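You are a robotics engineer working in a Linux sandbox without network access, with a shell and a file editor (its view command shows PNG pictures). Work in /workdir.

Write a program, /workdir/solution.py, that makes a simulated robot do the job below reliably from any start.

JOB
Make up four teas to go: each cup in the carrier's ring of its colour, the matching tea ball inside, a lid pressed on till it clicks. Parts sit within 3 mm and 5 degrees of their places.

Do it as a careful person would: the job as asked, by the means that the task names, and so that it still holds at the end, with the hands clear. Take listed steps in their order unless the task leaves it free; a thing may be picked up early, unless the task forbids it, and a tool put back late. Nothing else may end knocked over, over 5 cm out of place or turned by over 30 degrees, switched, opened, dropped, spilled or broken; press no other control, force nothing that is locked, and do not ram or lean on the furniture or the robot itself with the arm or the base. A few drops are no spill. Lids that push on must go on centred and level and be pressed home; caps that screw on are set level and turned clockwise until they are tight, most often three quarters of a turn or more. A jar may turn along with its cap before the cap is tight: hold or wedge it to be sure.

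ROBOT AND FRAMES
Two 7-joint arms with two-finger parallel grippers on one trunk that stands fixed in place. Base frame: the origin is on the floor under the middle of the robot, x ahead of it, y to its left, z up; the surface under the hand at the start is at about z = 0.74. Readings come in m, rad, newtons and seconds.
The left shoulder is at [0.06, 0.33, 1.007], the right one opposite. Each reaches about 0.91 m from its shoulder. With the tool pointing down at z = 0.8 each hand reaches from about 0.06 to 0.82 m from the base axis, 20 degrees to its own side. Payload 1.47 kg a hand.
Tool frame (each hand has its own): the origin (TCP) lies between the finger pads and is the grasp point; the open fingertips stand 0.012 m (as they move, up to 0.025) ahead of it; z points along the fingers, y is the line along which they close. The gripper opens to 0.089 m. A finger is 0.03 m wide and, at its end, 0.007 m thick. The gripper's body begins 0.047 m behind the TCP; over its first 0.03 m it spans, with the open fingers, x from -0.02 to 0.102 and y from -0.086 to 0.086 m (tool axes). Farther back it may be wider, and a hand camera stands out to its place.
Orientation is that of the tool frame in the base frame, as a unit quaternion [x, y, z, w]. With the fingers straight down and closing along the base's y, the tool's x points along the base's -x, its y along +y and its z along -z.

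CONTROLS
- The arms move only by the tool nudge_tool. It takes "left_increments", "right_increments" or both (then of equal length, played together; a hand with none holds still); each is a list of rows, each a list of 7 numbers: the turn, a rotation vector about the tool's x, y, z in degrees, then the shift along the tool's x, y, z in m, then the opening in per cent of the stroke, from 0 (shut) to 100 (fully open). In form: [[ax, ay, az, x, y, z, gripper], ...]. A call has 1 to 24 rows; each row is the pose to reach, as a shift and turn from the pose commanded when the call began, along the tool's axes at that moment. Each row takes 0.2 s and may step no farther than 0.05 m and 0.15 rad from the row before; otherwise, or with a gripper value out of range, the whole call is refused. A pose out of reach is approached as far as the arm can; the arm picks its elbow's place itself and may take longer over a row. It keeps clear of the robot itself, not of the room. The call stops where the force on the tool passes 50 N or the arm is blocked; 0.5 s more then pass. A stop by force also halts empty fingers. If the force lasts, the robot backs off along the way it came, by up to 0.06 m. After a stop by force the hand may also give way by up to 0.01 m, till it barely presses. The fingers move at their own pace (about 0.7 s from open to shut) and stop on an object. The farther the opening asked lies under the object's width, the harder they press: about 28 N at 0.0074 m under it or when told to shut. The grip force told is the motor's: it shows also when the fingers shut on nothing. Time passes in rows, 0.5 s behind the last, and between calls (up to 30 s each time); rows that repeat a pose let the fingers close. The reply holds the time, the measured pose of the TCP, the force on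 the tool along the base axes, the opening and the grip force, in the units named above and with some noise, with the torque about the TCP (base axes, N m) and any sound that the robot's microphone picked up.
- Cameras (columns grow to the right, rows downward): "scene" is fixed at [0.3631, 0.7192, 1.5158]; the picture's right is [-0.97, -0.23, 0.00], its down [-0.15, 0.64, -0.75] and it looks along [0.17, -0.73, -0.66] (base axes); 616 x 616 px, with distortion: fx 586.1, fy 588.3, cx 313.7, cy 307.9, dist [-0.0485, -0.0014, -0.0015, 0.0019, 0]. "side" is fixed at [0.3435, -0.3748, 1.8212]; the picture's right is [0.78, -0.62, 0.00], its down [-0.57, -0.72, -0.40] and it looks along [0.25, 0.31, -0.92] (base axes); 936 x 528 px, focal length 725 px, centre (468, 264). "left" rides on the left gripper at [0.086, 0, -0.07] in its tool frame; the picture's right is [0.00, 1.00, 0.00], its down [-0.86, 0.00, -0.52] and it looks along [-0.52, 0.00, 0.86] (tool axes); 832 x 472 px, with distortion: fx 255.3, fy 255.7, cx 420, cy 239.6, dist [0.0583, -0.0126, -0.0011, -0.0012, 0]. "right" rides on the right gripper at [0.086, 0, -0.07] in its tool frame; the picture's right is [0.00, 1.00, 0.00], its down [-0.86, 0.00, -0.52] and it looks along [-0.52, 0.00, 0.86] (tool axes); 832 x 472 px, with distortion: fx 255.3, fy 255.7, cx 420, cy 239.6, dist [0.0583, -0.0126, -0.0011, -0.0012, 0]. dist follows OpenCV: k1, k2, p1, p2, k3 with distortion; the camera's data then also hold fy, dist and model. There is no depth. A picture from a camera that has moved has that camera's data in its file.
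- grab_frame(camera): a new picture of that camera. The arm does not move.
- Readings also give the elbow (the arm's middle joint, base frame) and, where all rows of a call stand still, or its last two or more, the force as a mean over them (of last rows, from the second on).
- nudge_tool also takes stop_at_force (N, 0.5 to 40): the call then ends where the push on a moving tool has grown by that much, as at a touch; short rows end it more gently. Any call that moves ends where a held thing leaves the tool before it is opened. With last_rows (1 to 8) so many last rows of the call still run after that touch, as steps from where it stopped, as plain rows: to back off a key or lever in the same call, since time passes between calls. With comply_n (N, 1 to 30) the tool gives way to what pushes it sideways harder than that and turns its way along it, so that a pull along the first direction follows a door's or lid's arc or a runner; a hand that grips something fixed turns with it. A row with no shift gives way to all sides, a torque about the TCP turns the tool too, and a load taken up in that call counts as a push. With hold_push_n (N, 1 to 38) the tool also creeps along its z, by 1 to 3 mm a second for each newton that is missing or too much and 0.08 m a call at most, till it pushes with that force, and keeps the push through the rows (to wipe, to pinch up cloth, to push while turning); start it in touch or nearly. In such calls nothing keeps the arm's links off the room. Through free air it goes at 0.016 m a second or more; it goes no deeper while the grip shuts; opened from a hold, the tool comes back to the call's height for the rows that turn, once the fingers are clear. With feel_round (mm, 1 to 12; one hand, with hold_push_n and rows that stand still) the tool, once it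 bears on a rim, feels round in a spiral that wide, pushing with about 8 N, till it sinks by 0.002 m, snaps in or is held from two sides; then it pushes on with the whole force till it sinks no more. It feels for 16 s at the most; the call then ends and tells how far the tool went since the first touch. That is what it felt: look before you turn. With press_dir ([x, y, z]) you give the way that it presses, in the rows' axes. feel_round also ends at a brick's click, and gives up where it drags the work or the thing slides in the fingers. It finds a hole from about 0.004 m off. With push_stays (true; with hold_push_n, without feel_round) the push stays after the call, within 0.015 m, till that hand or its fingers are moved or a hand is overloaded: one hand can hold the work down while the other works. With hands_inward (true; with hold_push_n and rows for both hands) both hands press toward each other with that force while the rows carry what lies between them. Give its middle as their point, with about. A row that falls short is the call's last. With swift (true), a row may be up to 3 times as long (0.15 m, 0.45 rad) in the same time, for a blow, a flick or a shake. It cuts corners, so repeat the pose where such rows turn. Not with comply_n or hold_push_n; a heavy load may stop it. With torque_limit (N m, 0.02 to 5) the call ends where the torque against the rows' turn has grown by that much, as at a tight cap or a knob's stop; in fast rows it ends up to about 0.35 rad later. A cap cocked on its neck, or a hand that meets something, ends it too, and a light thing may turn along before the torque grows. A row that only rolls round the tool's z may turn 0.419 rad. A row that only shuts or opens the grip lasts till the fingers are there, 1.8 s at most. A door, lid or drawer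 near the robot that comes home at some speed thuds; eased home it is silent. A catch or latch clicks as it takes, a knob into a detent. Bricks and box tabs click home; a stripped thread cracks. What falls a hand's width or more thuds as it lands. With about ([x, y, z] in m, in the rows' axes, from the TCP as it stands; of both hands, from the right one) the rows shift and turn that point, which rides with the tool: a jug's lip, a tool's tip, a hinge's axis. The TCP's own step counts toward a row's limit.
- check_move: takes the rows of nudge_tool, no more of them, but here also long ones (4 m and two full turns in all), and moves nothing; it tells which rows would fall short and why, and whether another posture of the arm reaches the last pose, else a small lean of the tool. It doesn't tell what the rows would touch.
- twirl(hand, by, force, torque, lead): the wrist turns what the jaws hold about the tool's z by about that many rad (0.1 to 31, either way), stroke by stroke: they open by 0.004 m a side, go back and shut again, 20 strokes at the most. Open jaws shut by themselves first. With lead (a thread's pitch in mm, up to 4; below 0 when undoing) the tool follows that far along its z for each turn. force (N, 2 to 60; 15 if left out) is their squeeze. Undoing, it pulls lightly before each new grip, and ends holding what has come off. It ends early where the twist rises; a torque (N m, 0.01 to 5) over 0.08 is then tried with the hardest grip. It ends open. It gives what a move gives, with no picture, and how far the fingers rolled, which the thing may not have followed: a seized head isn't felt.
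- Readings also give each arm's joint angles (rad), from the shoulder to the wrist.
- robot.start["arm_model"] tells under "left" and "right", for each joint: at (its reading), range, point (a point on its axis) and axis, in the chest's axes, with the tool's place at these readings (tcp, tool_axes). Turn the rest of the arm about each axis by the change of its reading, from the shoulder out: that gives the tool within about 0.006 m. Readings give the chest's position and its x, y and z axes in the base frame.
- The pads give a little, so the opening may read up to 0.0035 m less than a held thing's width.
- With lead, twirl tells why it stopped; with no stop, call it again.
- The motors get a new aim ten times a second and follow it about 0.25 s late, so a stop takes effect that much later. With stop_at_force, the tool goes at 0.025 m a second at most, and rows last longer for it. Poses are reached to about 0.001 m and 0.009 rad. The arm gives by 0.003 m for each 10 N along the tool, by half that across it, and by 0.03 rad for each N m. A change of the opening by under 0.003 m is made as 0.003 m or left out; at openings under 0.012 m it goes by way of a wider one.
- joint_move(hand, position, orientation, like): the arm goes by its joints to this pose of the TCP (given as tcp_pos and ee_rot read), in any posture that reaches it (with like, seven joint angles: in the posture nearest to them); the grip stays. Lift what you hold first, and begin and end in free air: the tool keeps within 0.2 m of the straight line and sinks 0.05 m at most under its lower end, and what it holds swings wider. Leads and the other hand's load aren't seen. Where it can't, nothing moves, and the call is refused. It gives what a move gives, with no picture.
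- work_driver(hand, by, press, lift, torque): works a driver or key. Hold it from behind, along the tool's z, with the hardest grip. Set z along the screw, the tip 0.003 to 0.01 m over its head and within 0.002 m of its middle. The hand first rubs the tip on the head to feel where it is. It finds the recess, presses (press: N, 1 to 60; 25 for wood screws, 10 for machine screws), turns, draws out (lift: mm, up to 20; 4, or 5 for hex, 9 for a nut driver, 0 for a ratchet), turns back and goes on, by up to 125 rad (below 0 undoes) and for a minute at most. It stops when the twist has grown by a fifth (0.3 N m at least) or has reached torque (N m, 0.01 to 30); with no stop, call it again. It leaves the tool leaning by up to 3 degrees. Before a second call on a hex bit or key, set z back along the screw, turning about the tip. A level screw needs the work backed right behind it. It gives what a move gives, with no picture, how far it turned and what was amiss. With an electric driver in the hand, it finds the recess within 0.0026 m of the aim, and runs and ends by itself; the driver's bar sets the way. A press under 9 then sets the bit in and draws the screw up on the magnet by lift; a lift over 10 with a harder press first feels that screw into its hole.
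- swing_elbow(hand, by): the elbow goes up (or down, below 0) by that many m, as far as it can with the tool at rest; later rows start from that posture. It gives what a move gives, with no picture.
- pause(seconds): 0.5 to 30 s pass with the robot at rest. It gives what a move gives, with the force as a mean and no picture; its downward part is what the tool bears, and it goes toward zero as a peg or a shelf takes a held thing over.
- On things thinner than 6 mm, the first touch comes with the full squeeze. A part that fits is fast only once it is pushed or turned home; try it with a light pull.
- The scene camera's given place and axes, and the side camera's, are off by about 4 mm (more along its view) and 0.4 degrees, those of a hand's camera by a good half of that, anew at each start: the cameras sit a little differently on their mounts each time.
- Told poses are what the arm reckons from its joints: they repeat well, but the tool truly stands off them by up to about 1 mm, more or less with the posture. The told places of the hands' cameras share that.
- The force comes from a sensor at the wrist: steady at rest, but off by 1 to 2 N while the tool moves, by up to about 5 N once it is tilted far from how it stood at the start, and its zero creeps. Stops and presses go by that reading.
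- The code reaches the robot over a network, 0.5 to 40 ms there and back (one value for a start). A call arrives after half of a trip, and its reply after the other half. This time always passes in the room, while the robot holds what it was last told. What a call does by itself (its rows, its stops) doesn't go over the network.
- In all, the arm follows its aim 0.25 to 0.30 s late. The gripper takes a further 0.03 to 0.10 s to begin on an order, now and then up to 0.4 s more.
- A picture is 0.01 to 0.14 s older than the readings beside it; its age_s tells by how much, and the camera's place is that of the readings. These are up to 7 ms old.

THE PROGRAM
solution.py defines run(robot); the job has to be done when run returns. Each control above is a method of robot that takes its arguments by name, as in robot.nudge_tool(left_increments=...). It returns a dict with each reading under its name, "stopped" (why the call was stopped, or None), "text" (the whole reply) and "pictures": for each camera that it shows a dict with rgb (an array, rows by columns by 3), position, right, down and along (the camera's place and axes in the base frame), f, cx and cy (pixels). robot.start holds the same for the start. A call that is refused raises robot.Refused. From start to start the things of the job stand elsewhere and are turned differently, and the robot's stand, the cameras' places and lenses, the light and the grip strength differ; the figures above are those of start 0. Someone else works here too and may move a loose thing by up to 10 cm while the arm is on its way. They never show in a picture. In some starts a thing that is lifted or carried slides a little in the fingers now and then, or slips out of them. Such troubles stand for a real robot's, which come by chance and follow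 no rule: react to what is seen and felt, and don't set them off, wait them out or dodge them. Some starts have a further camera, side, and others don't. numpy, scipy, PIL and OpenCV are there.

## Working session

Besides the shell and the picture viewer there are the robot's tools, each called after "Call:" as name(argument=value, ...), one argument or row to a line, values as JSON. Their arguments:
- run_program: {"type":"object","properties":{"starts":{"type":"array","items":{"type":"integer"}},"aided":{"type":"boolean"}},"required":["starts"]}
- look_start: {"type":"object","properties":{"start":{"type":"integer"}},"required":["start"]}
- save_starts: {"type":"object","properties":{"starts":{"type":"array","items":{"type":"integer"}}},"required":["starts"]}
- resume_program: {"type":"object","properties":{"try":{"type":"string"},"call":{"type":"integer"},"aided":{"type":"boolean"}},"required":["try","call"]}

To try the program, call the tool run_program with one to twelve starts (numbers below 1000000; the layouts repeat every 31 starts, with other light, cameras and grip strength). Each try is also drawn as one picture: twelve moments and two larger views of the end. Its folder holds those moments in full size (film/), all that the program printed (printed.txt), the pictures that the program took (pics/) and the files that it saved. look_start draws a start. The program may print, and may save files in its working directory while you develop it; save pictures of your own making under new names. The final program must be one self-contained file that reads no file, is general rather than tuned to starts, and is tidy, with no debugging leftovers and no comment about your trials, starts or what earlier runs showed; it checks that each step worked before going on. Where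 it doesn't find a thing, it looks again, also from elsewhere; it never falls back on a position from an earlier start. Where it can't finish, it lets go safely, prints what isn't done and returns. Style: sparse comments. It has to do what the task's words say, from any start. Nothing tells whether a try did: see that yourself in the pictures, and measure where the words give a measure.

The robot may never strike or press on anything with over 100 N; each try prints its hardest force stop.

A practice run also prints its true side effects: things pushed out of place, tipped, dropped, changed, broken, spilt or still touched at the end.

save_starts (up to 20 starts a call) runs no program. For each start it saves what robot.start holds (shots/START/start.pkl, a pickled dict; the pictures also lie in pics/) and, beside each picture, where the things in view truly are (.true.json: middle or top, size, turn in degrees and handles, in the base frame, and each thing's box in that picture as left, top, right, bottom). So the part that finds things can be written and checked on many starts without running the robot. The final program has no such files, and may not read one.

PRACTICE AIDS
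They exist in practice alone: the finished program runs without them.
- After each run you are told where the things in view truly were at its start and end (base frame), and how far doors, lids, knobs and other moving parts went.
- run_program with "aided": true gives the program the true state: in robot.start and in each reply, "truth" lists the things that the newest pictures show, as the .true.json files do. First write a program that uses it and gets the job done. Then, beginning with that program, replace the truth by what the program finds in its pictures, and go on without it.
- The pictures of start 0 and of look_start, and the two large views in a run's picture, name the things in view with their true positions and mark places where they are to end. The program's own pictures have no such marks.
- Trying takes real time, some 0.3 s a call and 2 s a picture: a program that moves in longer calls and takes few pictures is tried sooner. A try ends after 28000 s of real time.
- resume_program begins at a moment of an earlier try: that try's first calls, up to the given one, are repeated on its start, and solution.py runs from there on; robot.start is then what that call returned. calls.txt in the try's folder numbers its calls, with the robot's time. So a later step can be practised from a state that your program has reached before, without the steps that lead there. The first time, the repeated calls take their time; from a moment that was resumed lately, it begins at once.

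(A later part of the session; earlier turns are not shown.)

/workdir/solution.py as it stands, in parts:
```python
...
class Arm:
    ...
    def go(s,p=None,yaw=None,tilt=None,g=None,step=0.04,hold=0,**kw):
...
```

View /tmp/m.png

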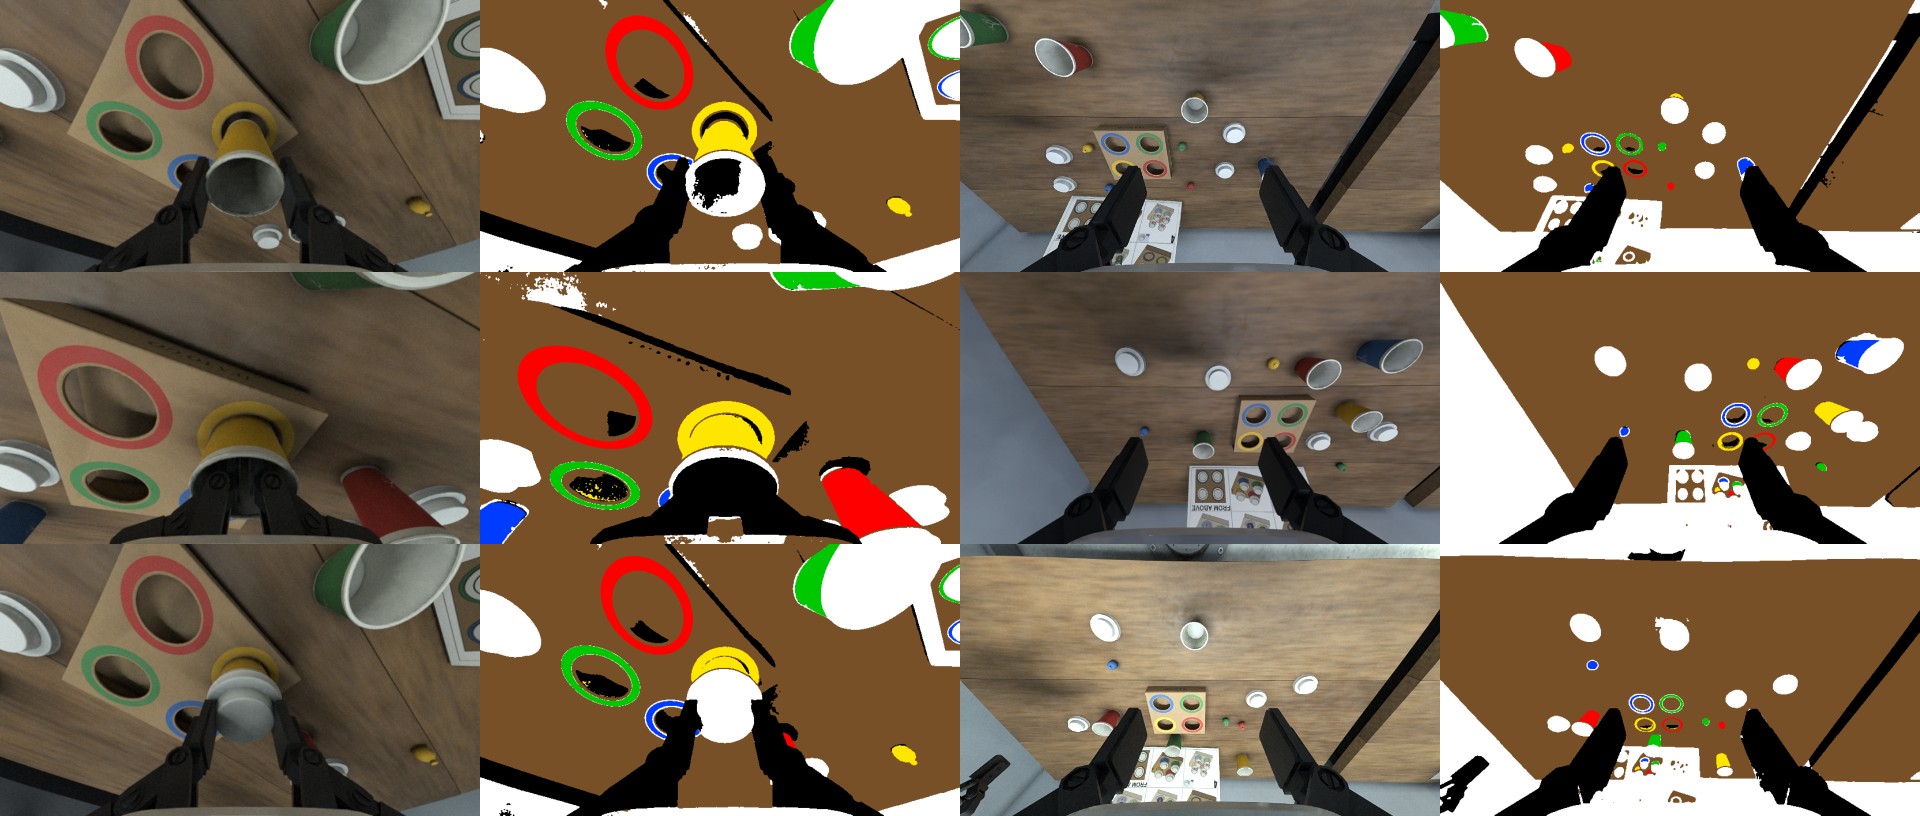

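```bash
mkdir -p /workdir/src; cd /workdir; cat > src/10_geometry.py <<'E'
"""Make up four teas to go: cups into the carrier, tea balls into the cups, lids pressed on."""
import itertools
from collections import namedtuple
from functools import lru_cache

import cv2
import numpy as np
from scipy.optimize import least_squares
from scipy.spatial.transform import Rotation

deg = np.radians
UP = np.array([0.0, 0.0, 1.0])
TABLE = 0.74

WOOD, WHITE, RED, GREEN, BLUE, YELLOW, DARK = range(7)
COLOURS = {RED: "red", GREEN: "green", BLUE: "blue", YELLOW: "yellow"}

# Each part is a stack of convex bodies of revolution: (white?, [(radius, height), ...]).
SHAPES = {
    "cup": [(False, [(0.0226, 0.002), (0.0296, 0.067)]),
            (True, [(0.0303, 0.067), (0.031, 0.0695), (0.0305, 0.072)])],
    "ball": [(False, [(0.008, 0.0), (0.011, 0.003), (0.013, 0.010), (0.0115, 0.0175), (0.005, 0.0235)]),
             (False, [(0.003, 0.024), (0.0045, 0.029)])],
    "lid": [(True, [(0.0345, 0.0), (0.0325, 0.009)]),
            (True, [(0.0245, 0.009), (0.0238, 0.022)])],
}
HEIGHT = {"cup": 0.072, "ball": 0.029, "lid": 0.022}
RADIUS = {"cup": 0.031, "ball": 0.013, "lid": 0.0345}
CUP_FLOOR = 0.005
LID_SEAT = 0.066

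CARRIER_HALF, CARRIER_TOP, CARRIER_FLOOR = 0.094, TABLE + 0.036, TABLE + 0.004
RING_PITCH, RING_INNER, RING_OUTER = 0.094, 0.029, 0.038
CARD_HALF, CARD_DEPTH, CARD_HEIGHT, CARD_LEAN = 0.21, 0.193, 0.265, deg(27)

STROKE = 0.0887
WRIST_BACK, WRIST_ASIDE = 0.247, 0.076
MAX_STRETCH, EASY_STRETCH = 0.6435, 0.62


class Trouble(Exception):
    """A step did not go as planned."""


def rotation(vector):
    return cv2.Rodrigues(np.asarray(vector, float))[0]


def turn_of(matrix):
    return Rotation.from_matrix(matrix).as_rotvec()


def unit(vector):
    return vector / np.linalg.norm(vector)


def heading(angle):
    return np.array([np.cos(angle), np.sin(angle), 0.0])


def apart(a, b):
    return float(np.hypot(a[0] - b[0], a[1] - b[1]))


def circle(centre, axis, radius, count):
    u = unit(np.cross(axis, [1.0, 0, 0] if abs(axis[0]) < 0.8 else [0, 1.0, 0]))
    angle = np.arange(count)[:, None] * (2 * np.pi / count)
    return centre + radius * (np.cos(angle) * u + np.sin(angle) * np.cross(axis, u))


class Pose:
    """Tool pose with a level closing line; a positive tilt leans the fingers to the camera's side."""

    def __init__(self, p, yaw, tilt=0.0):
        self.p, self.yaw, self.tilt = np.array(p, float), float(yaw), float(tilt)
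        cy, sy, ct, st = np.cos(yaw), np.sin(yaw), np.cos(tilt), np.sin(tilt)
        self.R = np.array([[-cy * ct, -sy, -cy * st], [-sy * ct, cy, -sy * st], [st, 0.0, -ct]])

    def moved(self, shift):
        return Pose(self.p + shift, self.yaw, self.tilt)

    def at_height(self, z):
        return Pose([self.p[0], self.p[1], z], self.yaw, self.tilt)

    def to_world(self, points):
        return self.p + points @ self.R.T

    def steps_to(self, other, stride, turn):
        swing = np.hypot(other.yaw - self.yaw, other.tilt - self.tilt)
        count = max(1, int(np.ceil(max(np.linalg.norm(other.p - self.p) / stride, swing / turn))))
        return [Pose(self.p + s * (other.p - self.p), self.yaw + s * (other.yaw - self.yaw),
                     self.tilt + s * (other.tilt - self.tilt)) for s in np.arange(1, count + 1) / count]


class Thing:
    """A cup, ball or lid: the middle of its foot and its axis. `seat` is the ring that it has gone to."""

    def __init__(self, kind, colour, foot, axis=UP):
        self.kind, self.colour = kind, colour
        self.foot, self.axis = np.array(foot, float), np.array(axis, float)
        self.seat = None
        self.clicked = False

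    def __str__(self):
        return "lid" if self.kind == "lid" else f"{COLOURS[self.colour]} {self.kind}"

    def placed(self, foot, axis=None):
        twin = Thing(self.kind, self.colour, foot, self.axis if axis is None else axis)
        twin.seat = self.seat
        return twin

    def at(self, height):
        return self.foot + height * self.axis

    @property
    def middle(self):
        return self.at(HEIGHT[self.kind] / 2)

    @property
    def upright(self):
        return self.axis[2] > np.cos(deg(15))

    def outline(self, count=12):
        return np.vstack([circle(self.at(h), self.axis, r, count)
                          for _, body in SHAPES[self.kind] for r, h in body])

    def distance(self, points):
        along = (points - self.foot) @ self.axis
        radial = np.sqrt(np.maximum(((points - self.foot) ** 2).sum(-1) - along ** 2, 0))
        height = HEIGHT[self.kind]
        taper = {"cup": (0.023, 0.031), "ball": (0.013, 0.013), "lid": (0.037, 0.026)}[self.kind]
        return corner_distance(radial - np.interp(along, (0, height), taper),
                               np.abs(along - height / 2) - height / 2)


def corner_distance(*gaps):
    gaps = np.array(gaps)
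    return np.linalg.norm(np.maximum(gaps, 0), axis=0) + np.minimum(gaps.max(0), 0)


class Fixture:
    """Something that stands flat on the table, with a frame of its own."""

    def __init__(self, x, y, yaw):
        self.place = np.array([x, y, yaw], float)
        self.origin, self.R = np.array([x, y, 0.0]), rotation(UP * yaw)

    def to_world(self, points):
        return self.origin + np.asarray(points) @ self.R.T

    def to_own(self, points):
        return (points - self.origin) @ self.R


class Carrier(Fixture):
    def __init__(self, x, y, yaw, corners):
        super().__init__(x, y, yaw)
        self.corners = corners

    def ring(self, colour, z=CARRIER_TOP):
        return self.to_world([*(np.array(self.corners[colour]) * RING_PITCH / 2), z])

    def distance(self, points):
        x, y, z = self.to_own(points).T
        return corner_distance(np.abs(x) - CARRIER_HALF, np.abs(y) - CARRIER_HALF, z - CARRIER_TOP)


class Card(Fixture):
    """The instruction card; its frame lies in the middle of its front edge, x pointing into it."""

    def sheet(self, across, height):
        across, height = np.broadcast_arrays(across, height)
        return self.to_world(np.stack([height * np.tan(CARD_LEAN), across, TABLE + height], -1))

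    def distance(self, points):
        x, y, z = self.to_own(points).T
        front = (z - TABLE) * np.sin(CARD_LEAN) - x * np.cos(CARD_LEAN)
        return corner_distance(np.maximum(front, np.maximum(x - CARD_DEPTH, z - TABLE - CARD_HEIGHT)),
                               np.abs(y) - CARD_HALF)


def fingertip(width):
    """How far the fingertips stand ahead of the TCP: they swing on 55 mm links."""
    return float(np.sqrt(0.055 ** 2 - (0.0355 - (STROKE - width) / 2) ** 2) - 0.030)


def hand_slabs(width):
    """The hand as slabs between two rectangles (x from, x to, y from, y to, z) in the tool frame."""
    tip, pad = fingertip(width), width / 2
    elbow = (np.interp(width, (0.008, 0.027, STROKE), (0.055, 0.063, 0.086)),
             np.interp(width, (0.008, 0.027, STROKE), (-0.043, -0.047, -0.07)))
    finger = [((-0.0155, 0.0155, pad, pad + 0.007, tip), (-0.0155, 0.0155, pad, pad + 0.007, tip - 0.01)),
              ((-0.0155, 0.0155, pad, pad + 0.013, tip - 0.01), (-0.0155, 0.0155, pad, pad + 0.013, tip - 0.042)),
              ((-0.015, 0.015, pad + 0.002, pad + 0.014, tip - 0.042), (-0.015, 0.015, pad * 0.6, *elbow))]
    mirrored = [tuple((x0, x1, -y1, -y0, z) for x0, x1, y0, y1, z in slab) for slab in finger]
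    return finger + mirrored + [
        ((-0.021, 0.021, -0.052, 0.052, -0.048), (-0.038, 0.038, -0.052, 0.052, -0.15)),
        ((-0.057, -0.03, -0.019, 0.019, -0.077), (-0.057, -0.03, -0.019, 0.019, -0.13)),
        ((0.07, 0.11, -0.02, 0.02, -0.06), (0.08, 0.112, -0.02, 0.02, -0.1)),
        ((0.08, 0.1, -0.01, 0.01, -0.1), (0.035, 0.055, -0.01, 0.01, -0.16)),
        ((-0.046, 0.046, -0.046, 0.046, -0.15), (-0.05, 0.05, -0.05, 0.05, -0.3))]


@lru_cache(maxsize=64)
def hand_points(width):
    points = []
    for near, far in hand_slabs(width):
        near, far = np.array(near), np.array(far)
        gap = 0.011 if near[4] > -0.04 else 0.02 if near[4] > -0.14 else 0.035
        for s in np.linspace(0, 1, int(np.linalg.norm(far - near) / gap) + 2):
            x0, x1, y0, y1, z = near + s * (far - near)
            xs, ys = np.linspace(x0, x1, int((x1 - x0) / gap) + 2), np.linspace(y0, y1, int((y1 - y0) / gap) + 2)
            points += [(x, y, z) for x in xs for y in ys if s == 0 or x in (x0, x1) or y in (y0, y1)]
    return np.array(points)

E
cat > src/20_arm.py <<'E'

class Arm:
    """One arm: its readings, its reach and its moves."""

    def __init__(self, robot, side):
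        self.robot, self.side = robot, side
        self.sign = 1 if side == "left" else -1
        start = robot.start
        self.shoulder = (np.array(start["chest position"])
                         + np.array(start["arm_model"][side]["point"][1]) @ np.array(start["chest axes"]))
        self.opening = min(STROKE, start[f"{side}_gripper_width"])
        self.mount = np.zeros(6)
        self.held = None
        self.heard = []
        self.read(start)

    def read(self, reply):
        side = self.side
        self.R = Rotation.from_quat(reply[f"{side}_ee_rot"]).as_matrix()
        self.p = np.array(reply[f"{side}_tcp_pos"])
        self.width, self.squeeze = reply[f"{side}_gripper_width"], reply[f"{side}_gripper_force"]
        self.force = np.array(reply[f"{side}_contact_force"])
        self.elbow = np.array(reply[f"{side}_elbow"])
        self.joints = np.array(reply[f"{side}_joint angles"])
        self.stopped = reply["stopped"]
        if reply.get("heard"):
            self.heard.append(str(reply["heard"]))
        # The yaw is counted through as the wrist has wound it, not modulo a full turn.
        wound = self.outward(self.p) + self.sign * (self.joints[6] + self.joints[4] * np.cos(self.joints[5]))
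        yaw = np.arctan2(-self.R[0, 1], self.R[1, 1])
        yaw += 2 * np.pi * np.round((wound - yaw) / (2 * np.pi))
        self.pose = Pose(self.p, yaw, np.arctan2(self.R[2, 0], -self.R[2, 2]))

    def outward(self, point):
        """The yaw that puts the camera on the far side of the hand: the middle of the wrist's range."""
        return np.pi + np.arctan2(point[1] - self.shoulder[1], point[0] - self.shoulder[0])

    def wrist(self, pose):
        axis = pose.R[:, 2]
        centre = pose.p - WRIST_BACK * axis
        back = self.shoulder - centre
        return centre + WRIST_ASIDE * unit(back - (back @ axis) * axis)

    def stretch(self, pose):
        return float(np.linalg.norm(self.wrist(pose) - self.shoulder))

    def within_reach(self, pose):
        """The pose, drawn toward the shoulder as far as need be."""
        for _ in range(4):
            excess = self.stretch(pose) - MAX_STRETCH
            if excess <= 0:
                break
            pose = pose.moved((excess + 0.0002) * heading(self.outward(pose.p)))
        return pose

    def follow(self, poses, **options):
        """Runs through closely spaced poses; returns why it stopped early, or None."""
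        poses = list(poses)
        while poses:
            batch, poses = poses[:24], poses[24:]
            percent = min(100.0, 100 * self.opening / STROKE)
            rows = [[*np.degrees(turn_of(self.R.T @ pose.R)).tolist(), *((pose.p - self.p) @ self.R).tolist(), percent]
                    for pose in batch]
            try:
                self.read(self.robot.nudge_tool(**{f"{self.side}_increments": rows}, **options))
            except self.robot.Refused as refusal:
                raise Trouble(f"a move was refused: {refusal}") from refusal
            if self.stopped:
                return self.stopped
            if poses and (np.linalg.norm(batch[-1].p - self.p) > 0.008
                          or np.linalg.norm(turn_of(self.R.T @ batch[-1].R)) > 0.02):
                poses = self.pose.steps_to(batch[-1], 0.03, 0.1) + poses
                if np.linalg.norm(batch[-1].p - self.p) > 0.03:
                    return "the arm fell short"
        return None

    def move(self, *waypoints, stride=0.04, **options):
        poses, last = [], self.pose
        for waypoint in waypoints:
            poses += last.steps_to(waypoint, stride, 0.125)
            last = waypoint
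        return self.follow([self.within_reach(pose) for pose in poses[:-1]] + poses[-1:], **options)

    def off(self, pose):
        return max(np.linalg.norm(pose.p - self.p), 0.15 * np.linalg.norm(turn_of(self.R.T @ pose.R)))

    def settle(self, pose, within=0.0012):
        for _ in range(3):
            if self.off(pose) < within:
                return
            self.move(pose, pose, stride=0.02)
        if self.off(pose) > 0.004:
            raise Trouble(f"the {self.side} arm does not get to its pose")

    def stand(self, rows, **options):
        still = [[0.0] * 6 + [min(100.0, 100 * self.opening / STROKE)]] * rows
        self.read(self.robot.nudge_tool(**{f"{self.side}_increments": still}, **options))

    def grip(self, opening):
        self.opening = opening
        self.stand(3)

    def raise_elbow(self):
        """Brings the elbow back up once it has drifted to a side."""
        line = unit(self.wrist(self.pose) - self.shoulder)
        out = self.elbow - self.shoulder
        if abs(unit(out - (out @ line) * line) @ unit(np.cross(UP, line))) > np.sin(deg(38)):
            try:
                self.read(self.robot.swing_elbow(hand=self.side, by=0.2))
            except self.robot.Refused:
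                pass

    def carried(self, pose=None):
        """The held thing where it is with the tool at this pose."""
        p, R = (self.p, self.R) if pose is None else (pose.p, pose.R)
        return self.held.thing.placed(p + R @ self.held.foot, R @ self.held.axis)


Hold = namedtuple("Hold", "thing foot axis width")

E
cat > src/40_plan.py <<'E'

# A grasp puts the point at `height` on the part's axis at `point` of the tool frame.
Grasp = namedtuple("Grasp", "style tilt height point width opening shut cost")
Plan = namedtuple("Plan", "cost arm grasp pick spot")


def grasps(thing):
    """The ways to take an upright part from above."""
    if thing.kind == "cup":
        for tilt, depth in itertools.product(deg([0, 8, 15, 22, 30, 40, 50, 58]), (0.019, 0.009)):
            yield Grasp("rim", tilt, 0.0695, (0, 0, fingertip(0.056) - depth), 0.056, 0.08, 0.051,
                        tilt + 0.6 * (depth < 0.01))
    elif thing.kind == "lid":
        for tilt in deg([0, 5, 10, 14, 18, 25, 32, 40, 48]):
            aside = -0.009 * min(1, tilt / deg(25))
            yield Grasp("boss", tilt, 0.011 + (0.0155 + aside) * np.sin(tilt), (aside, 0, fingertip(0.047)),
                        0.047, 0.066, 0.0, 2 * tilt)
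    else:
        for tilt in deg([0, 4, 8, 12, 15, 18, 22]):
            yield Grasp("knob", tilt, 0.0236, (-0.02 * tilt, 0, fingertip(0.008)), 0.008, 0.024, 0.0, 3 * tilt)
        for tilt in deg([0, 15, 30, 40, 50, 58]):
            aside = -0.009 * min(1, tilt / deg(30))
            yield Grasp("body", tilt, 0.0105, (aside, 0, fingertip(0.025) - 0.005), 0.025, 0.044, 0.0, 0.5 + tilt)


def pose_for(point_in_world, point_in_tool, yaw, tilt):
    pose = Pose((0, 0, 0), yaw, tilt)
    return pose.moved(point_in_world - pose.R @ np.asarray(point_in_tool))


def hold_of(thing, pose, width):
    return Hold(thing, (thing.foot - pose.p) @ pose.R, thing.axis @ pose.R, width)


def level_tilt(hold):
    """The tool's tilt at which the held thing is upright."""
    return float(np.arctan2(hold.axis[0], -hold.axis[2]))


def lift_of(thing, seat):
    """How far above its place a part has to be before it can come in from the side."""
    if seat is None:
        return 0.03
    return {"cup": 0.044, "ball": 0.079, "lid": 0.022}[thing.kind]


class Planner:
    def __init__(self, world, arms):
        self.world, self.arms = world, arms

    def clearance(self, arm, pose, opening, ignore=(), hold=None):
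        points = pose.to_world(hand_points(round(opening, 3)))
        if hold:
            points = np.vstack([points, hold.thing.placed(pose.to_world(hold.foot), pose.R @ hold.axis).outline()])
            ignore = (*ignore, hold.thing)
        wrist = arm.wrist(pose)
        forearm = np.array([wrist, wrist + 0.1 * unit(arm.shoulder + 0.3 * UP - wrist)])
        low = points[points[:, 2] < TABLE + 0.15]
        gap = min(0.05, points[:, 2].min() - TABLE + 0.02, forearm[0, 2] - 0.055 - TABLE)
        for body in self.world.obstacles():
            near = points if isinstance(body, Card) else low
            if body in ignore or not len(near) or (isinstance(body, Thing) and apart(body.foot, pose.p) > 0.4):
                continue
            gap = min(gap, body.distance(near).min(), body.distance(forearm).min() - 0.055)
        return gap

    def best_yaw(self, arm, point, in_tool, tilt, lift, opening, ignore, yaws=None, prefer=None):
        """The cheapest pose that has the tool's point at this point, and that can be left upward."""
        middle = arm.outward(point)
        if yaws is None:
            yaws = middle + deg(np.arange(-120, 121, 15) if tilt < deg(12) else np.arange(-80, 81, 8))
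        options = []
        for yaw in yaws:
            pose = pose_for(point, in_tool, yaw, tilt)
            stretch = max(arm.stretch(pose), arm.stretch(pose.moved(lift * UP)))
            if stretch <= MAX_STRETCH:
                options.append((0.12 * (yaw - middle) ** 2 + 20 * max(0, stretch - EASY_STRETCH)
                                + (0 if prefer is None else 0.1 * abs(yaw - prefer)), pose))
        best = (np.inf, None)
        for cost, pose in sorted(options, key=lambda option: option[0]):
            if cost >= best[0]:
                break
            gap = min(self.clearance(arm, pose.moved(up * UP), opening, ignore) for up in (0, 0.025))
            cost += 100 * max(0, 0.018 - gap)
            if gap > 0.002 and cost < best[0]:
                best = (cost, pose)
        return best

    def setting(self, arm, hold, foot, seat, prefer=None):
        """The cheapest pose that stands the held thing upright with its foot at this place."""
        ignore = [hold.thing] + [thing for thing in self.world.things if seat and thing.seat == seat]
        return self.best_yaw(arm, foot, hold.foot, level_tilt(hold), lift_of(hold.thing, seat),
                             hold.width + 0.014, ignore, prefer=prefer)

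    def pickings(self, thing, arms):
        for arm, grasp in itertools.product(arms, grasps(thing)):
            cost, pick = self.best_yaw(arm, thing.at(grasp.height), grasp.point, grasp.tilt, 0.04,
                                       grasp.opening, [thing])
            if pick:
                yield Plan(cost + grasp.cost + 0.5 * apart(thing.foot, arm.shoulder), arm, grasp, pick, None)

    def direct(self, thing, seat, arms):
        """The best way to take a part and put it into its seat in one go."""
        best = None
        for plan in sorted(self.pickings(thing, arms), key=lambda plan: plan.cost):
            if best and plan.cost >= best.cost:
                break
            if plan.grasp.style == "body" or plan.grasp.tilt > deg(31 if thing.kind == "cup" else 23):
                continue
            hold = hold_of(thing, plan.pick, plan.grasp.width)
            cost = plan.cost + self.setting(plan.arm, hold, self.world.place_of(thing, seat), seat)[0]
            if cost < (best.cost if best else np.inf):
                best = plan._replace(cost=cost)
        return best

    def staged(self, thing, seat):
        """A way to bring a part to a free spot of the table from which it can go straight to its seat."""
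        goal = self.world.place_of(thing, seat)
        spots = sorted(self.world.free_spots(thing), key=lambda spot: apart(spot, thing.foot) + 0.3 * apart(spot, goal))
        plans = sorted(self.pickings(thing, self.arms), key=lambda plan: plan.cost)[:3]
        best = None
        for rank, spot in enumerate(spots):
            if min(apart(spot, arm.shoulder) for arm in self.arms) > 0.69:
                continue
            if best and rank > best[1] + 12:
                break
            for plan in plans:
                cost = plan.cost + self.setting(plan.arm, hold_of(thing, plan.pick, plan.grasp.width), spot, None)[0]
                if np.isfinite(cost):
                    with self.world.without(thing):
                        then = self.direct(thing.placed(spot, UP), seat, self.arms)
                    cost += (then.cost if then else np.inf) + 3 * apart(spot, thing.foot)
                    if cost < (best[0].cost if best else np.inf):
                        best = (plan._replace(cost=cost, spot=spot), best[1] if best else rank)
                    break
        return best and best[0]

    def plan(self, thing, seat):
        direct = self.direct(thing, seat, self.arms)
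        if direct and direct.cost < 3.0:
            return direct
        plans = [plan for plan in (direct, self.staged(thing, seat)) if plan]
        if not plans:
            raise Trouble(f"no way to take the {thing}")
        return min(plans, key=lambda plan: plan.cost)

    def route(self, arm, goal):
        """Waypoints to the goal: up, across and down, as low as is clear."""
        start, hold = arm.pose, arm.held
        opening = max(arm.width, arm.opening)
        wanted = 0.014 if hold else 0.025
        wanted = min(wanted, self.clearance(arm, goal, opening, hold=hold) - 0.003)
        floor = max(start.p[2], goal.p[2]) if hold else max(min(start.p[2], goal.p[2]), TABLE + 0.135)
        best = (-np.inf, None)
        for back, up in sorted(itertools.product((0, 0.06, 0.14), np.arange(0, 0.17, 0.02)), key=sum):
            ends = [end.at_height(max(floor + up, end.p[2])) for end in (start, goal)]
            across = [end.moved(back * heading(arm.outward(end.p))) for end in ends] if back else []
            way = [arm.within_reach(pose) for pose in (ends[0], *across, ends[1])]
            gap = np.inf
            for pose in (step for a, b in zip(way, way[1:]) for step in a.steps_to(b, 0.02, 0.2)):
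                gap = min(gap, self.clearance(arm, arm.within_reach(pose), opening, hold=hold))
                if gap <= best[0]:
                    break
            if gap > best[0]:
                best = (gap, way)
            if gap >= wanted:
                break
        if best[0] < 0.0:
            raise Trouble("no clear way for the arm")
        stops = [start] + best[1] + [goal]
        return [b for a, b in zip(stops, stops[1:])
                if b is goal or np.linalg.norm(b.p - a.p) + abs(b.yaw - a.yaw) + abs(b.tilt - a.tilt) > 0.002]

E
cat > dev/aided_job.py <<'E'
import contextlib, time
NAME={v:k for k,v in COLOURS.items()}
class World:
    def __init__(s,robot):
        s.robot=robot;s.things=[];s.carrier=None;s.card=None;s.update(robot.start['truth'])
        if not s.card: s.card=Card(s.carrier.place[0]+0.235,s.carrier.place[1],0)
    def update(s,T):
        for t in T:
            n=t['name'].split();c=np.array(t['centre'])
            if 'carrier' in n: s.carrier=Carrier(c[0],c[1],deg(t['yaw']+90),{RED:(1,1),YELLOW:(1,-1),GREEN:(-1,1),BLUE:(-1,-1)});continue
            if 'leaflet' in n: s.card=Card(c[0]-0.0965,c[1],deg(t['yaw']+90));continue
            kind=n[-1];col=NAME.get(n[0],WHITE);foot=c-UP*HEIGHT[kind]/2
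            same=[x for x in s.things if x.kind==kind and x.colour==col]
            if len(same)<(4 if kind=='lid' else 1): s.things.append(Thing(kind,col,foot));s.things[-1].tilt=0;continue
            x=min(same,key=lambda x:np.linalg.norm(x.foot-foot))
            if np.linalg.norm(x.foot-foot)>0.0025 or t['tilt']>3:print('     truth differs:',x,x.foot.round(4),foot.round(4),'tilt',t['tilt'],t['foot_top_z'])
            x.foot=foot;x.tilt=t['tilt']
    def obstacles(s): return s.things+[s.carrier,s.card]
    @contextlib.contextmanager
    def without(s,t):
        s.things.remove(t);yield;s.things.append(t)
    def get(s,kind,c): return [t for t in s.things if t.kind==kind and t.colour==c][0]
    def place_of(s,t,seat):
        if t.kind=='cup':return s.carrier.ring(seat,CARRIER_FLOOR)
        return s.get('cup',seat).at(CUP_FLOOR if t.kind=='ball' else LID_SEAT)
    def free_spots(s,t):
        P=np.array([(x,y,TABLE) for x in np.arange(0.42,0.8,0.03) for y in np.arange(-0.48,0.5,0.03)])
        d=np.min([b.distance(P+0.01*UP) for b in s.obstacles() if b is not t],0)
        return P[d>0.07]
def run(robot):
    arms=[Arm(robot,'left'),Arm(robot,'right')];W=World(robot);P=Planner(W,arms)
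    def log(a,tag): print(f'  {tag}',a.side,a.p,'yt',np.degrees([a.pose.yaw,a.pose.tilt]).round(),'w',a.width,a.squeeze,'F',a.force,'q',a.joints.round(1),(a.stopped or '')[:90],a.heard);a.heard=[]
    def look(a):
        if a.held: c=a.carried();a.held.thing.foot=c.foot
        W.update(robot.grab_frame(camera=a.side)['truth'])
        if a.held: a.held=a.held._replace(foot=(a.held.thing.foot-a.p)@a.R)
    def travel(a,goal):
        s=a.move(*P.route(a,goal),stride=0.03 if a.held else 0.045)
        if s and not a.held and 'left the tool' in s: s=a.move(*P.route(a,goal))
        if s: log(a,'STOP');raise Trouble(s)
        if a.off(goal)>0.004:log(a,'OFF')
        a.settle(goal,0.003)
    def park(a):
        p=np.array([0.36,a.sign*0.42,1.0]);g=Pose(p,a.outward(p))
        if a.off(g)>0.01:travel(a,g);a.raise_elbow()
    def bring(t,seat):
        t0=time.time();pl=P.plan(t,seat);a=pl.arm;g=pl.grasp
        print(t,COLOURS[seat],a.side,g.style,round(np.degrees(g.tilt)),round(pl.cost,2),pl.spot,'plan s',round(time.time()-t0,1))
        park([b for b in arms if b is not a][0])
        a.opening=g.opening;f0=t.foot.copy()
        travel(a,pl.pick.moved(0.04*UP));look(a)
        if apart(f0,t.foot)>0.01: log(a,'MOVED');return
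        pick=pose_for(t.at(g.height),g.point,pl.pick.yaw,g.tilt)
        a.settle(pick.moved(0.04*UP))
        if a.move(pick,stride=0.01,stop_at_force=4): log(a,'BUMP');a.move(pick.moved(0.04*UP));return
        a.grip(g.shut);log(a,'shut')
        a.held=hold_of(t,a.pose,g.width)
        if a.move(a.pose.moved(0.02*UP),stride=0.01):log(a,'LIFT STOP')
        look(a);log(a,'lifted')
        if t.foot[2]<TABLE+0.005: raise Trouble('not lifted')
        s=None if pl.spot is not None else seat
        foot=pl.spot if s is None else W.place_of(t,s)
        c,put=P.setting(a,a.held,foot,s,a.pose.yaw)
        travel(a,put.moved(lift_of(t,s)*UP));look(a);log(a,'over')
        if t.foot[2]<foot[2]+0.005: raise Trouble('lost')
        foot=pl.spot if s is None else W.place_of(t,s)
        put=pose_for(foot,a.held.foot,put.yaw,put.tilt)
        a.settle(put.moved((lift_of(t,s)-0.005)*UP),0.0008)
        a.move(put.moved(-0.003*UP),stride=0.01,stop_at_force=2.5);log(a,f'down {(a.p-put.p).round(4)}')
        if t.kind=='lid' and s:
            for f in (12,18,22,26,30):
                a.stand(4,hold_push_n=f,press_dir=(-UP@a.R).tolist());h=a.heard;log(a,f'press {f} {(a.p-put.p).round(4)}')
                if h:break
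            a.move(a.pose.moved(0.005*UP),stride=0.005) if 0 else None
        t.foot=a.carried().foot;t.seat=s
        a.grip({'rim':0.076,'boss':0.062,'knob':0.013,'body':0.04}[g.style]);a.held=None
        up=a.within_reach(put.moved(max(0.05,lift_of(t,s))*UP))
        if a.move(up,stride=0.02):log(a,'up stop');a.move(up,stride=0.02)
        a.raise_elbow();look(a)
    for a in arms: park(a)
    for kind in ('cup','ball','lid'):
        for c in (RED,YELLOW,GREEN,BLUE):
            for _ in range(5):
                if any(t.kind==kind and t.seat==c for t in W.things):break
                cand=[t for t in W.things if t.kind==kind and t.seat is None and t.colour in (c,WHITE) and t.tilt<15]
                if not cand:print('NO',kind,c);break
                t=min(cand,key=lambda t:apart(t.foot,W.carrier.ring(c)))
                try: bring(t,c)
                except Trouble as e:
                    print('TROUBLE',e)
                    for a in arms:
                        if a.held:
                            look(a);robot.pause(seconds=1.5);a.held=None;a.grip(0.08);a.move(a.within_reach(a.pose.moved(0.08*UP)));look(a);robot.grab_frame(camera='scene')
    for a in arms: park(a)
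E
cat src/10* src/20* src/40* dev/aided_job.py > solution.py
```

```text
(no output)
```

Call:
run_program(
  starts=[0],
  aided=true,
)

```text
start 0: the program ran to its end; ended at 223 s after 138 calls; force stops 0; side effects: none; picture: runs/006_start0/film.png
truly, at the start (base frame, m): red cup middle [0.669, -0.268, 0.776], turned -21.0 degrees; red tea ball middle [0.44, 0.236, 0.754], turned -98.0 degrees; yellow cup middle [0.478, -0.023, 0.776], turned -119.0 degrees; yellow tea ball middle [0.81, -0.438, 0.754], turned 157.0 degrees; green cup middle [0.833, -0.098, 0.776], turned -167.0 degrees; green tea ball middle [0.355, 0.208, 0.754], turned 143.0 degrees; blue cup middle [0.449, 0.141, 0.776], turned -112.0 degrees; blue tea ball middle [0.415, -0.173, 0.754], turned -81.0 degrees; cup lid middle [0.754, 0.338, 0.751], turned 12.0 degrees; cup lid middle [0.54, -0.338, 0.751], turned -71.0 degrees; cup lid middle [0.562, 0.111, 0.751], turned -91.0 degrees; cup lid middle [0.662, -0.392, 0.751], turned -99.0 degrees; cup carrier middle [0.655, -0.05, 0.758], turned -90.0 degrees
truly, at the end (base frame, m): red cup middle [0.703, -0.002, 0.78], turned -15.0 degrees; red tea ball middle [0.44, 0.236, 0.754], turned -98.0 degrees; yellow cup middle [0.703, -0.096, 0.78], turned -107.0 degrees; yellow tea ball middle [0.81, -0.438, 0.754], turned 157.0 degrees; green cup middle [0.607, -0.004, 0.78], turned -162.0 degrees; green tea ball middle [0.355, 0.208, 0.754], turned 143.0 degrees; blue cup middle [0.609, -0.098, 0.78], turned -125.0 degrees; blue tea ball middle [0.415, -0.173, 0.754], turned -81.0 degrees; cup lid middle [0.607, -0.004, 0.821], turned 9.0 degrees; cup lid middle [0.703, -0.096, 0.821], turned -65.0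 degrees; cup lid middle [0.703, -0.002, 0.821], turned -94.0 degrees; cup lid middle [0.609, -0.098, 0.821], turned -86.0 degrees
1.2  0.4]  ['snap']
lid green left boss 0 0.35 None plan s 0.0
  shut left [0.7542 0.3379 0.7752] yt [181.   0.] w 0.0384 24.3 F [-0.6  0.3  2.9] q [-0.1  1.   0.1  1.  -0.1  1.1  0. ]  []
  lifted left [0.7538 0.3378 0.794 ] yt [181.   0.] w 0.0381 22.9 F [0.4 0.1 0.2] q [-0.1  1.   0.1  1.  -0.1  1.1  0. ]  []
     truth differs: lid [ 0.6073 -0.0023  0.8322] [ 0.607 -0.003  0.828] tilt 0 [0.828, 0.85]
  over left [ 0.6071 -0.0028  0.8672] yt [179.   0.] w 0.045 27.8 F [0.3 0.2 0.2] q [ 0.4  0.7  0.2  1.4 -0.1  1.1  0.6]  []
  down [-0.0006  0.      0.0044] left [ 0.6065 -0.0027  0.8536] yt [179.   0.] w 0.0453 28.4 F [0.4 0.6 1.3] q [ 0.4  0.7  0.2  1.4 -0.1  1.1  0.6] stopped in row 2 (left hand): the force on the tool changed by as much as was asked; the c []
  press 12 [ 0.0009 -0.0015  0.0029] left [ 0.608  -0.0042  0.8521] yt [179.   1.] w 0.0453 27.8 F [-1.6  1.3 10.3] q [ 0.4  0.7  0.2  1.4 -0.1  1.   0.6]  []
  press 18 [ 0.0014 -0.0014  0.0009] left [ 0.6085 -0.0041  0.8501] yt [179.   1.] w 0.0453 27.8 F [-4.8  4.2 17.4] q [ 0.4  0.7  0.2  1.4 -0.1  1.   0.6]  []
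  press 22 [ 0.002  -0.0011  0.0002] left [ 0.6091 -0.0038  0.8494] yt [179.   1.] w 0.0453 27.6 F [-5.5  4.1 21.4] q [ 0.4  0.7  0.2  1.4 -0.1  1.   0.6]  ['snap']
lid blue right boss 0 0.3 None plan s 0.0
  shut right [ 0.663  -0.3921  0.7747] yt [174.   0.] w 0.04 24.3 F [-0.2  0.   2.3] q [-0.2  0.7  0.1  1.6 -0.1  0.8  0. ]  []
  lifted right [ 0.6626 -0.3924  0.7942] yt [174.  -0.] w 0.04 24.6 F [ 0.3  0.1 -0.5] q [-0.2  0.7  0.1  1.6 -0.1  0.9  0.1]  []
  over right [ 0.6064 -0.0976  0.8644] yt [188.   0.] w 0.048 27.4 F [ 0.3  0.1 -0.4] q [ 0.2  0.5  0.2  1.6 -0.2  1.   0.4]  []
  down [ 0.0004 -0.0002  0.0009] right [ 0.607  -0.0989  0.8453] yt [188.   0.] w 0.048 27.9 F [0.4 0.3 0.3] q [ 0.2  0.5  0.2  1.7 -0.1  0.9  0.4] stopped in row 2 (right hand): the force on the tool changed by as much as was asked; the  []
  press 12 [0.0012 0.0003 0.0009] right [ 0.6078 -0.0984  0.8453] yt [188.   1.] w 0.048 27.8 F [-3.8 -1.4 12.8] q [ 0.2  0.5  0.2  1.7 -0.2  0.9  0.4]  []
  press 18 [0.0018 0.0008 0.0008] right [ 0.6084 -0.0979  0.8452] yt [188.   1.] w 0.048 28.0 F [-4.9 -2.3 18.4] q [ 0.2  0.5  0.2  1.7 -0.2  0.9  0.4]  []
  press 22 [ 0.0037  0.0013 -0.0007] right [ 0.6103 -0.0974  0.8437] yt [188.   1.] w 0.048 28.0 F [-3.  -1.4 19.1] q [ 0.2  0.6  0.2  1.7 -0.2  0.9  0.4]  ['snap']
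     truth differs: lid [ 0.6112 -0.0965  0.8093] [ 0.609 -0.098  0.81 ] tilt 0 [0.81, 0.832]
```

```bash
cd /workdir; sed -e 's/ q \[[^]]*\]//' -e 's/stopped in row . ([a-z]* hand): the force on the tool changed[^[]*/TOUCH/' runs/006_start0/printed.txt | cut -c1-170 | head -75
```

```text
red cup red right rim 8 0.45 None plan s 0.0
  shut right [ 0.6686 -0.2674  0.8143] yt [186.   8.] w 0.0549 8.3 F [0.3 0.4 2.4]  []
  lifted right [ 0.6681 -0.268   0.8319] yt [186.   8.] w 0.0549 9.0 F [ 0.1  0.  -0.5]  []
  over right [ 0.7002 -0.0037  0.8626] yt [192.   8.] w 0.0549 8.9 F [ 0.   0.  -0.2]  []
  down [-0.0001 -0.      0.0006] right [ 0.7014 -0.0036  0.8182] yt [192.   8.] w 0.0549 8.8 F [0.6 0.1 0.5] TOUCH[]
yellow cup yellow right rim 0 0.29 None plan s 0.1
  shut right [ 0.478  -0.0221  0.8137] yt [216.  -0.] w 0.0542 9.3 F [-0.7 -0.2  2.4]  []
  lifted right [ 0.4778 -0.0226  0.8327] yt [216.   0.] w 0.0539 10.2 F [0.2 0.1 0. ]  []
  over right [ 0.7031 -0.0961  0.8608] yt [230.   0.] w 0.0539 9.5 F [ 0.4  0.1 -0.3]  []
  down [ 0.0001  0.0003 -0.0002] right [ 0.7037 -0.0968  0.8176] yt [230.  -0.] w 0.0539 9.2 F [0.2 0.  0.8] TOUCH[]
green cup green right rim 30 1.12 None plan s 0.1
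  shut right [ 0.8309 -0.0984  0.8124] yt [197.  30.] w 0.0549 9.0 F [ 0.1 -0.3  1.9]  []
  lifted right [ 0.8309 -0.0988  0.8309] yt [197.  30.] w 0.0542 9.0 F [ 0.3  0.1 -0.8]  []
  over right [ 0.6067 -0.0037  0.8606] yt [203.  30.] w 0.0542 8.8 F [ 0.7  0.1 -0.5]  []
  down [-0.      0.0002 -0.0001] right [ 0.6061 -0.0041  0.8165] yt [203.  30.] w 0.0542 8.7 F [ 0.5 -0.2 -0.2] TOUCH[]
blue cup blue right rim 0 0.31 None plan s 0.1
  shut right [0.4496 0.1414 0.813 ] yt [231.   0.] w 0.0542 10.7 F [ 0.5 -0.6  2.2]  []
  lifted right [0.4494 0.1404 0.8318] yt [231.   0.] w 0.0539 10.0 F [ 0.6 -0.1 -0.2]  []
  over right [ 0.6069 -0.0969  0.8624] yt [218.   0.] w 0.0539 9.9 F [0.5 0.  0.5]  []
  down [-0.     -0.0005 -0.0001] right [ 0.6081 -0.0976  0.8173] yt [218.   0.] w 0.0542 9.4 F [0.6 0.3 0.4] TOUCH[]
TROUBLE no way to take the red ball
TROUBLE no way to take the red ball
TROUBLE no way to take the red ball
TROUBLE no way to take the red ball
TROUBLE no way to take the red ball
TROUBLE no way to take the yellow ball
TROUBLE no way to take the yellow ball
TROUBLE no way to take the yellow ball
TROUBLE no way to take the yellow ball
TROUBLE no way to take the yellow ball
TROUBLE no way to take the green ball
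TROUBLE no way to take the green ball
TROUBLE no way to take the green ball
TROUBLE no way to take the green ball
TROUBLE no way to take the green ball
TROUBLE no way to take the blue ball
TROUBLE no way to take the blue ball
TROUBLE no way to take the blue ball
TROUBLE no way to take the blue ball
TROUBLE no way to take the blue ball
lid red left boss 10 0.62 None plan s 0.1
  shut left [0.561  0.1113 0.7769] yt [157.  10.] w 0.0387 25.2 F [0.  0.4 2.8]  []
  lifted left [0.5607 0.111  0.796 ] yt [156.  10.] w 0.0384 23.9 F [0.1 0.1 0. ]  []
  over left [ 0.7003 -0.001   0.8699] yt [153.  10.] w 0.0459 27.8 F [0.3 0.5 0. ]  []
  down [-0.0006  0.0007  0.004 ] left [ 0.6988 -0.0013  0.8509] yt [153.  10.] w 0.0465 27.7 F [0.1 0.2 0.1] TOUCH[]
  press 12 [0.0018 0.0007 0.0006] left [ 0.7012 -0.0013  0.8475] yt [153.  10.] w 0.0465 27.7 F [-1.7  2.7 10.3]  []
  press 18 [0.0018 0.0002 0.0005] left [ 0.7012 -0.0018  0.8474] yt [153.  11.] w 0.0465 27.4 F [-4.   4.2 17.7]  []
  press 22 [ 0.0025  0.0001 -0.0003] left [ 0.7019 -0.0019  0.8466] yt [153.  11.] w 0.0465 28.1 F [-4.4  4.5 20.4]  ['snap']
lid yellow right boss 0 0.24 None plan s 0.0
  shut right [ 0.5399 -0.3383  0.7753] yt [179.  -0.] w 0.0391 25.7 F [-0.6  0.1  3.2]  []
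  lifted right [ 0.5394 -0.3386  0.7934] yt [179.  -0.] w 0.0387 24.5 F [ 0.5 -0.1 -0.3]  []
  over right [ 0.7019 -0.0972  0.8675] yt [185.   0.] w 0.0468 27.9 F [ 0.5  0.  -0.3]  []
  down [0.0004 0.0003 0.0037] right [ 0.7015 -0.0969  0.8482] yt [185.  -0.] w 0.0468 28.0 F [ 0.4 -0.1 -0.1] TOUCH[]
  press 12 [0.0009 0.0003 0.0007] right [ 0.702  -0.0969  0.8452] yt [185.  -0.] w 0.0468 27.9 F [-3.  -1.8 12.1]  []
  press 18 [0.0017 0.0004 0.0007] right [ 0.7028 -0.0968  0.8452] yt [185.   0.] w 0.0468 27.5 F [-5.  -2.5 18. ]  []
  press 22 [0.0022 0.0009 0.0003] right [ 0.7033 -0.0963  0.8448] yt [185.   0.] w 0.0468 28.3 F [-5.4 -2.7 21.3]  ['snap']
lid green left boss 0 0.35 None plan s 0.0
  shut left [0.7542 0.3379 0.7752] yt [181.   0.] w 0.0384 24.3 F [-0.6  0.3  2.9]  []
  lifted left [0.7538 0.3378 0.794 ] yt [181.   0.] w 0.0381 22.9 F [0.4 0.1 0.2]  []
     truth differs: lid [ 0.6073 -0.0023  0.8322] [ 0.607 -0.003  0.828] tilt 0 [0.828, 0.85]
  over left [ 0.6071 -0.0028  0.8672] yt [179.   0.] w 0.045 27.8 F [0.3 0.2 0.2]  []
  down [-0.0006  0.      0.0044] left [ 0.6065 -0.0027  0.8536] yt [179.   0.] w 0.0453 28.4 F [0.4 0.6 1.3] TOUCH[]
  press 12 [ 0.0009 -0.0015  0.0029] left [ 0.608  -0.0042  0.8521] yt [179.   1.] w 0.0453 27.8 F [-1.6  1.3 10.3]  []
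  press 18 [ 0.0014 -0.0014  0.0009] left [ 0.6085 -0.0041  0.8501] yt [179.   1.] w 0.0453 27.8 F [-4.8  4.2 17.4]  []
  press 22 [ 0.002  -0.0011  0.0002] left [ 0.6091 -0.0038  0.8494] yt [179.   1.] w 0.0453 27.6 F [-5.5  4.1 21.4]  ['snap']
lid blue right boss 0 0.3 None plan s 0.0
  shut right [ 0.663  -0.3921  0.7747] yt [174.   0.] w 0.04 24.3 F [-0.2  0.   2.3]  []
  lifted right [ 0.6626 -0.3924  0.7942] yt [174.  -0.] w 0.04 24.6 F [ 0.3  0.1 -0.5]  []
  over right [ 0.6064 -0.0976  0.8644] yt [188.   0.] w 0.048 27.4 F [ 0.3  0.1 -0.4]  []
  down [ 0.0004 -0.0002  0.0009] right [ 0.607  -0.0989  0.8453] yt [188.   0.] w 0.048 27.9 F [0.4 0.3 0.3] TOUCH[]
  press 12 [0.0012 0.0003 0.0009] right [ 0.6078 -0.0984  0.8453] yt [188.   1.] w 0.048 27.8 F [-3.8 -1.4 12.8]  []
  press 18 [0.0018 0.0008 0.0008] right [ 0.6084 -0.0979  0.8452] yt [188.   1.] w 0.048 28.0 F [-4.9 -2.3 18.4]  []
  press 22 [ 0.0037  0.0013 -0.0007] right [ 0.6103 -0.0974  0.8437] yt [188.   1.] w 0.048 28.0 F [-3.  -1.4 19.1]  ['snap']
     truth differs: lid [ 0.6112 -0.0965  0.8093] [ 0.609 -0.098  0.81 ] tilt 0 [0.81, 0.832]
```

```bash
cd /workdir; python3 - <<'E'
import re
p='src/40_plan.py';s=open(p).read()
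s=s.replace("""        ignore = [hold.thing] + [thing for thing in self.world.things if seat and thing.seat == seat]
""","""        ignore = [hold.thing] + [thing for thing in self.world.things if seat and thing.seat == seat]
        if seat and hold.thing.kind == "ball":
            ignore.append(self.world.carrier)
""")
s=s.replace("0.047, 0.066, 0.0, 2 * tilt","0.047, 0.066, 0.039, 2 * tilt")
open(p,'w').write(s)
E
cat src/10* src/20* src/40* dev/aided_job.py > solution.py
cat > dev/rep.sh <<'E'
#!/bin/bash
for d in "$@"; do echo "=== $d"; sed -e 's/ q \[[^]]*\]//' -e 's/stopped in row . ([a-z]* hand): the force on the tool changed[^[]*/TOUCH/' $d/printed.txt | grep -v -E '^  (shut|lifted|over|down|press)' | cut -c1-190; done
E
chmod +x dev/rep.sh
```

```text
(no output)
```

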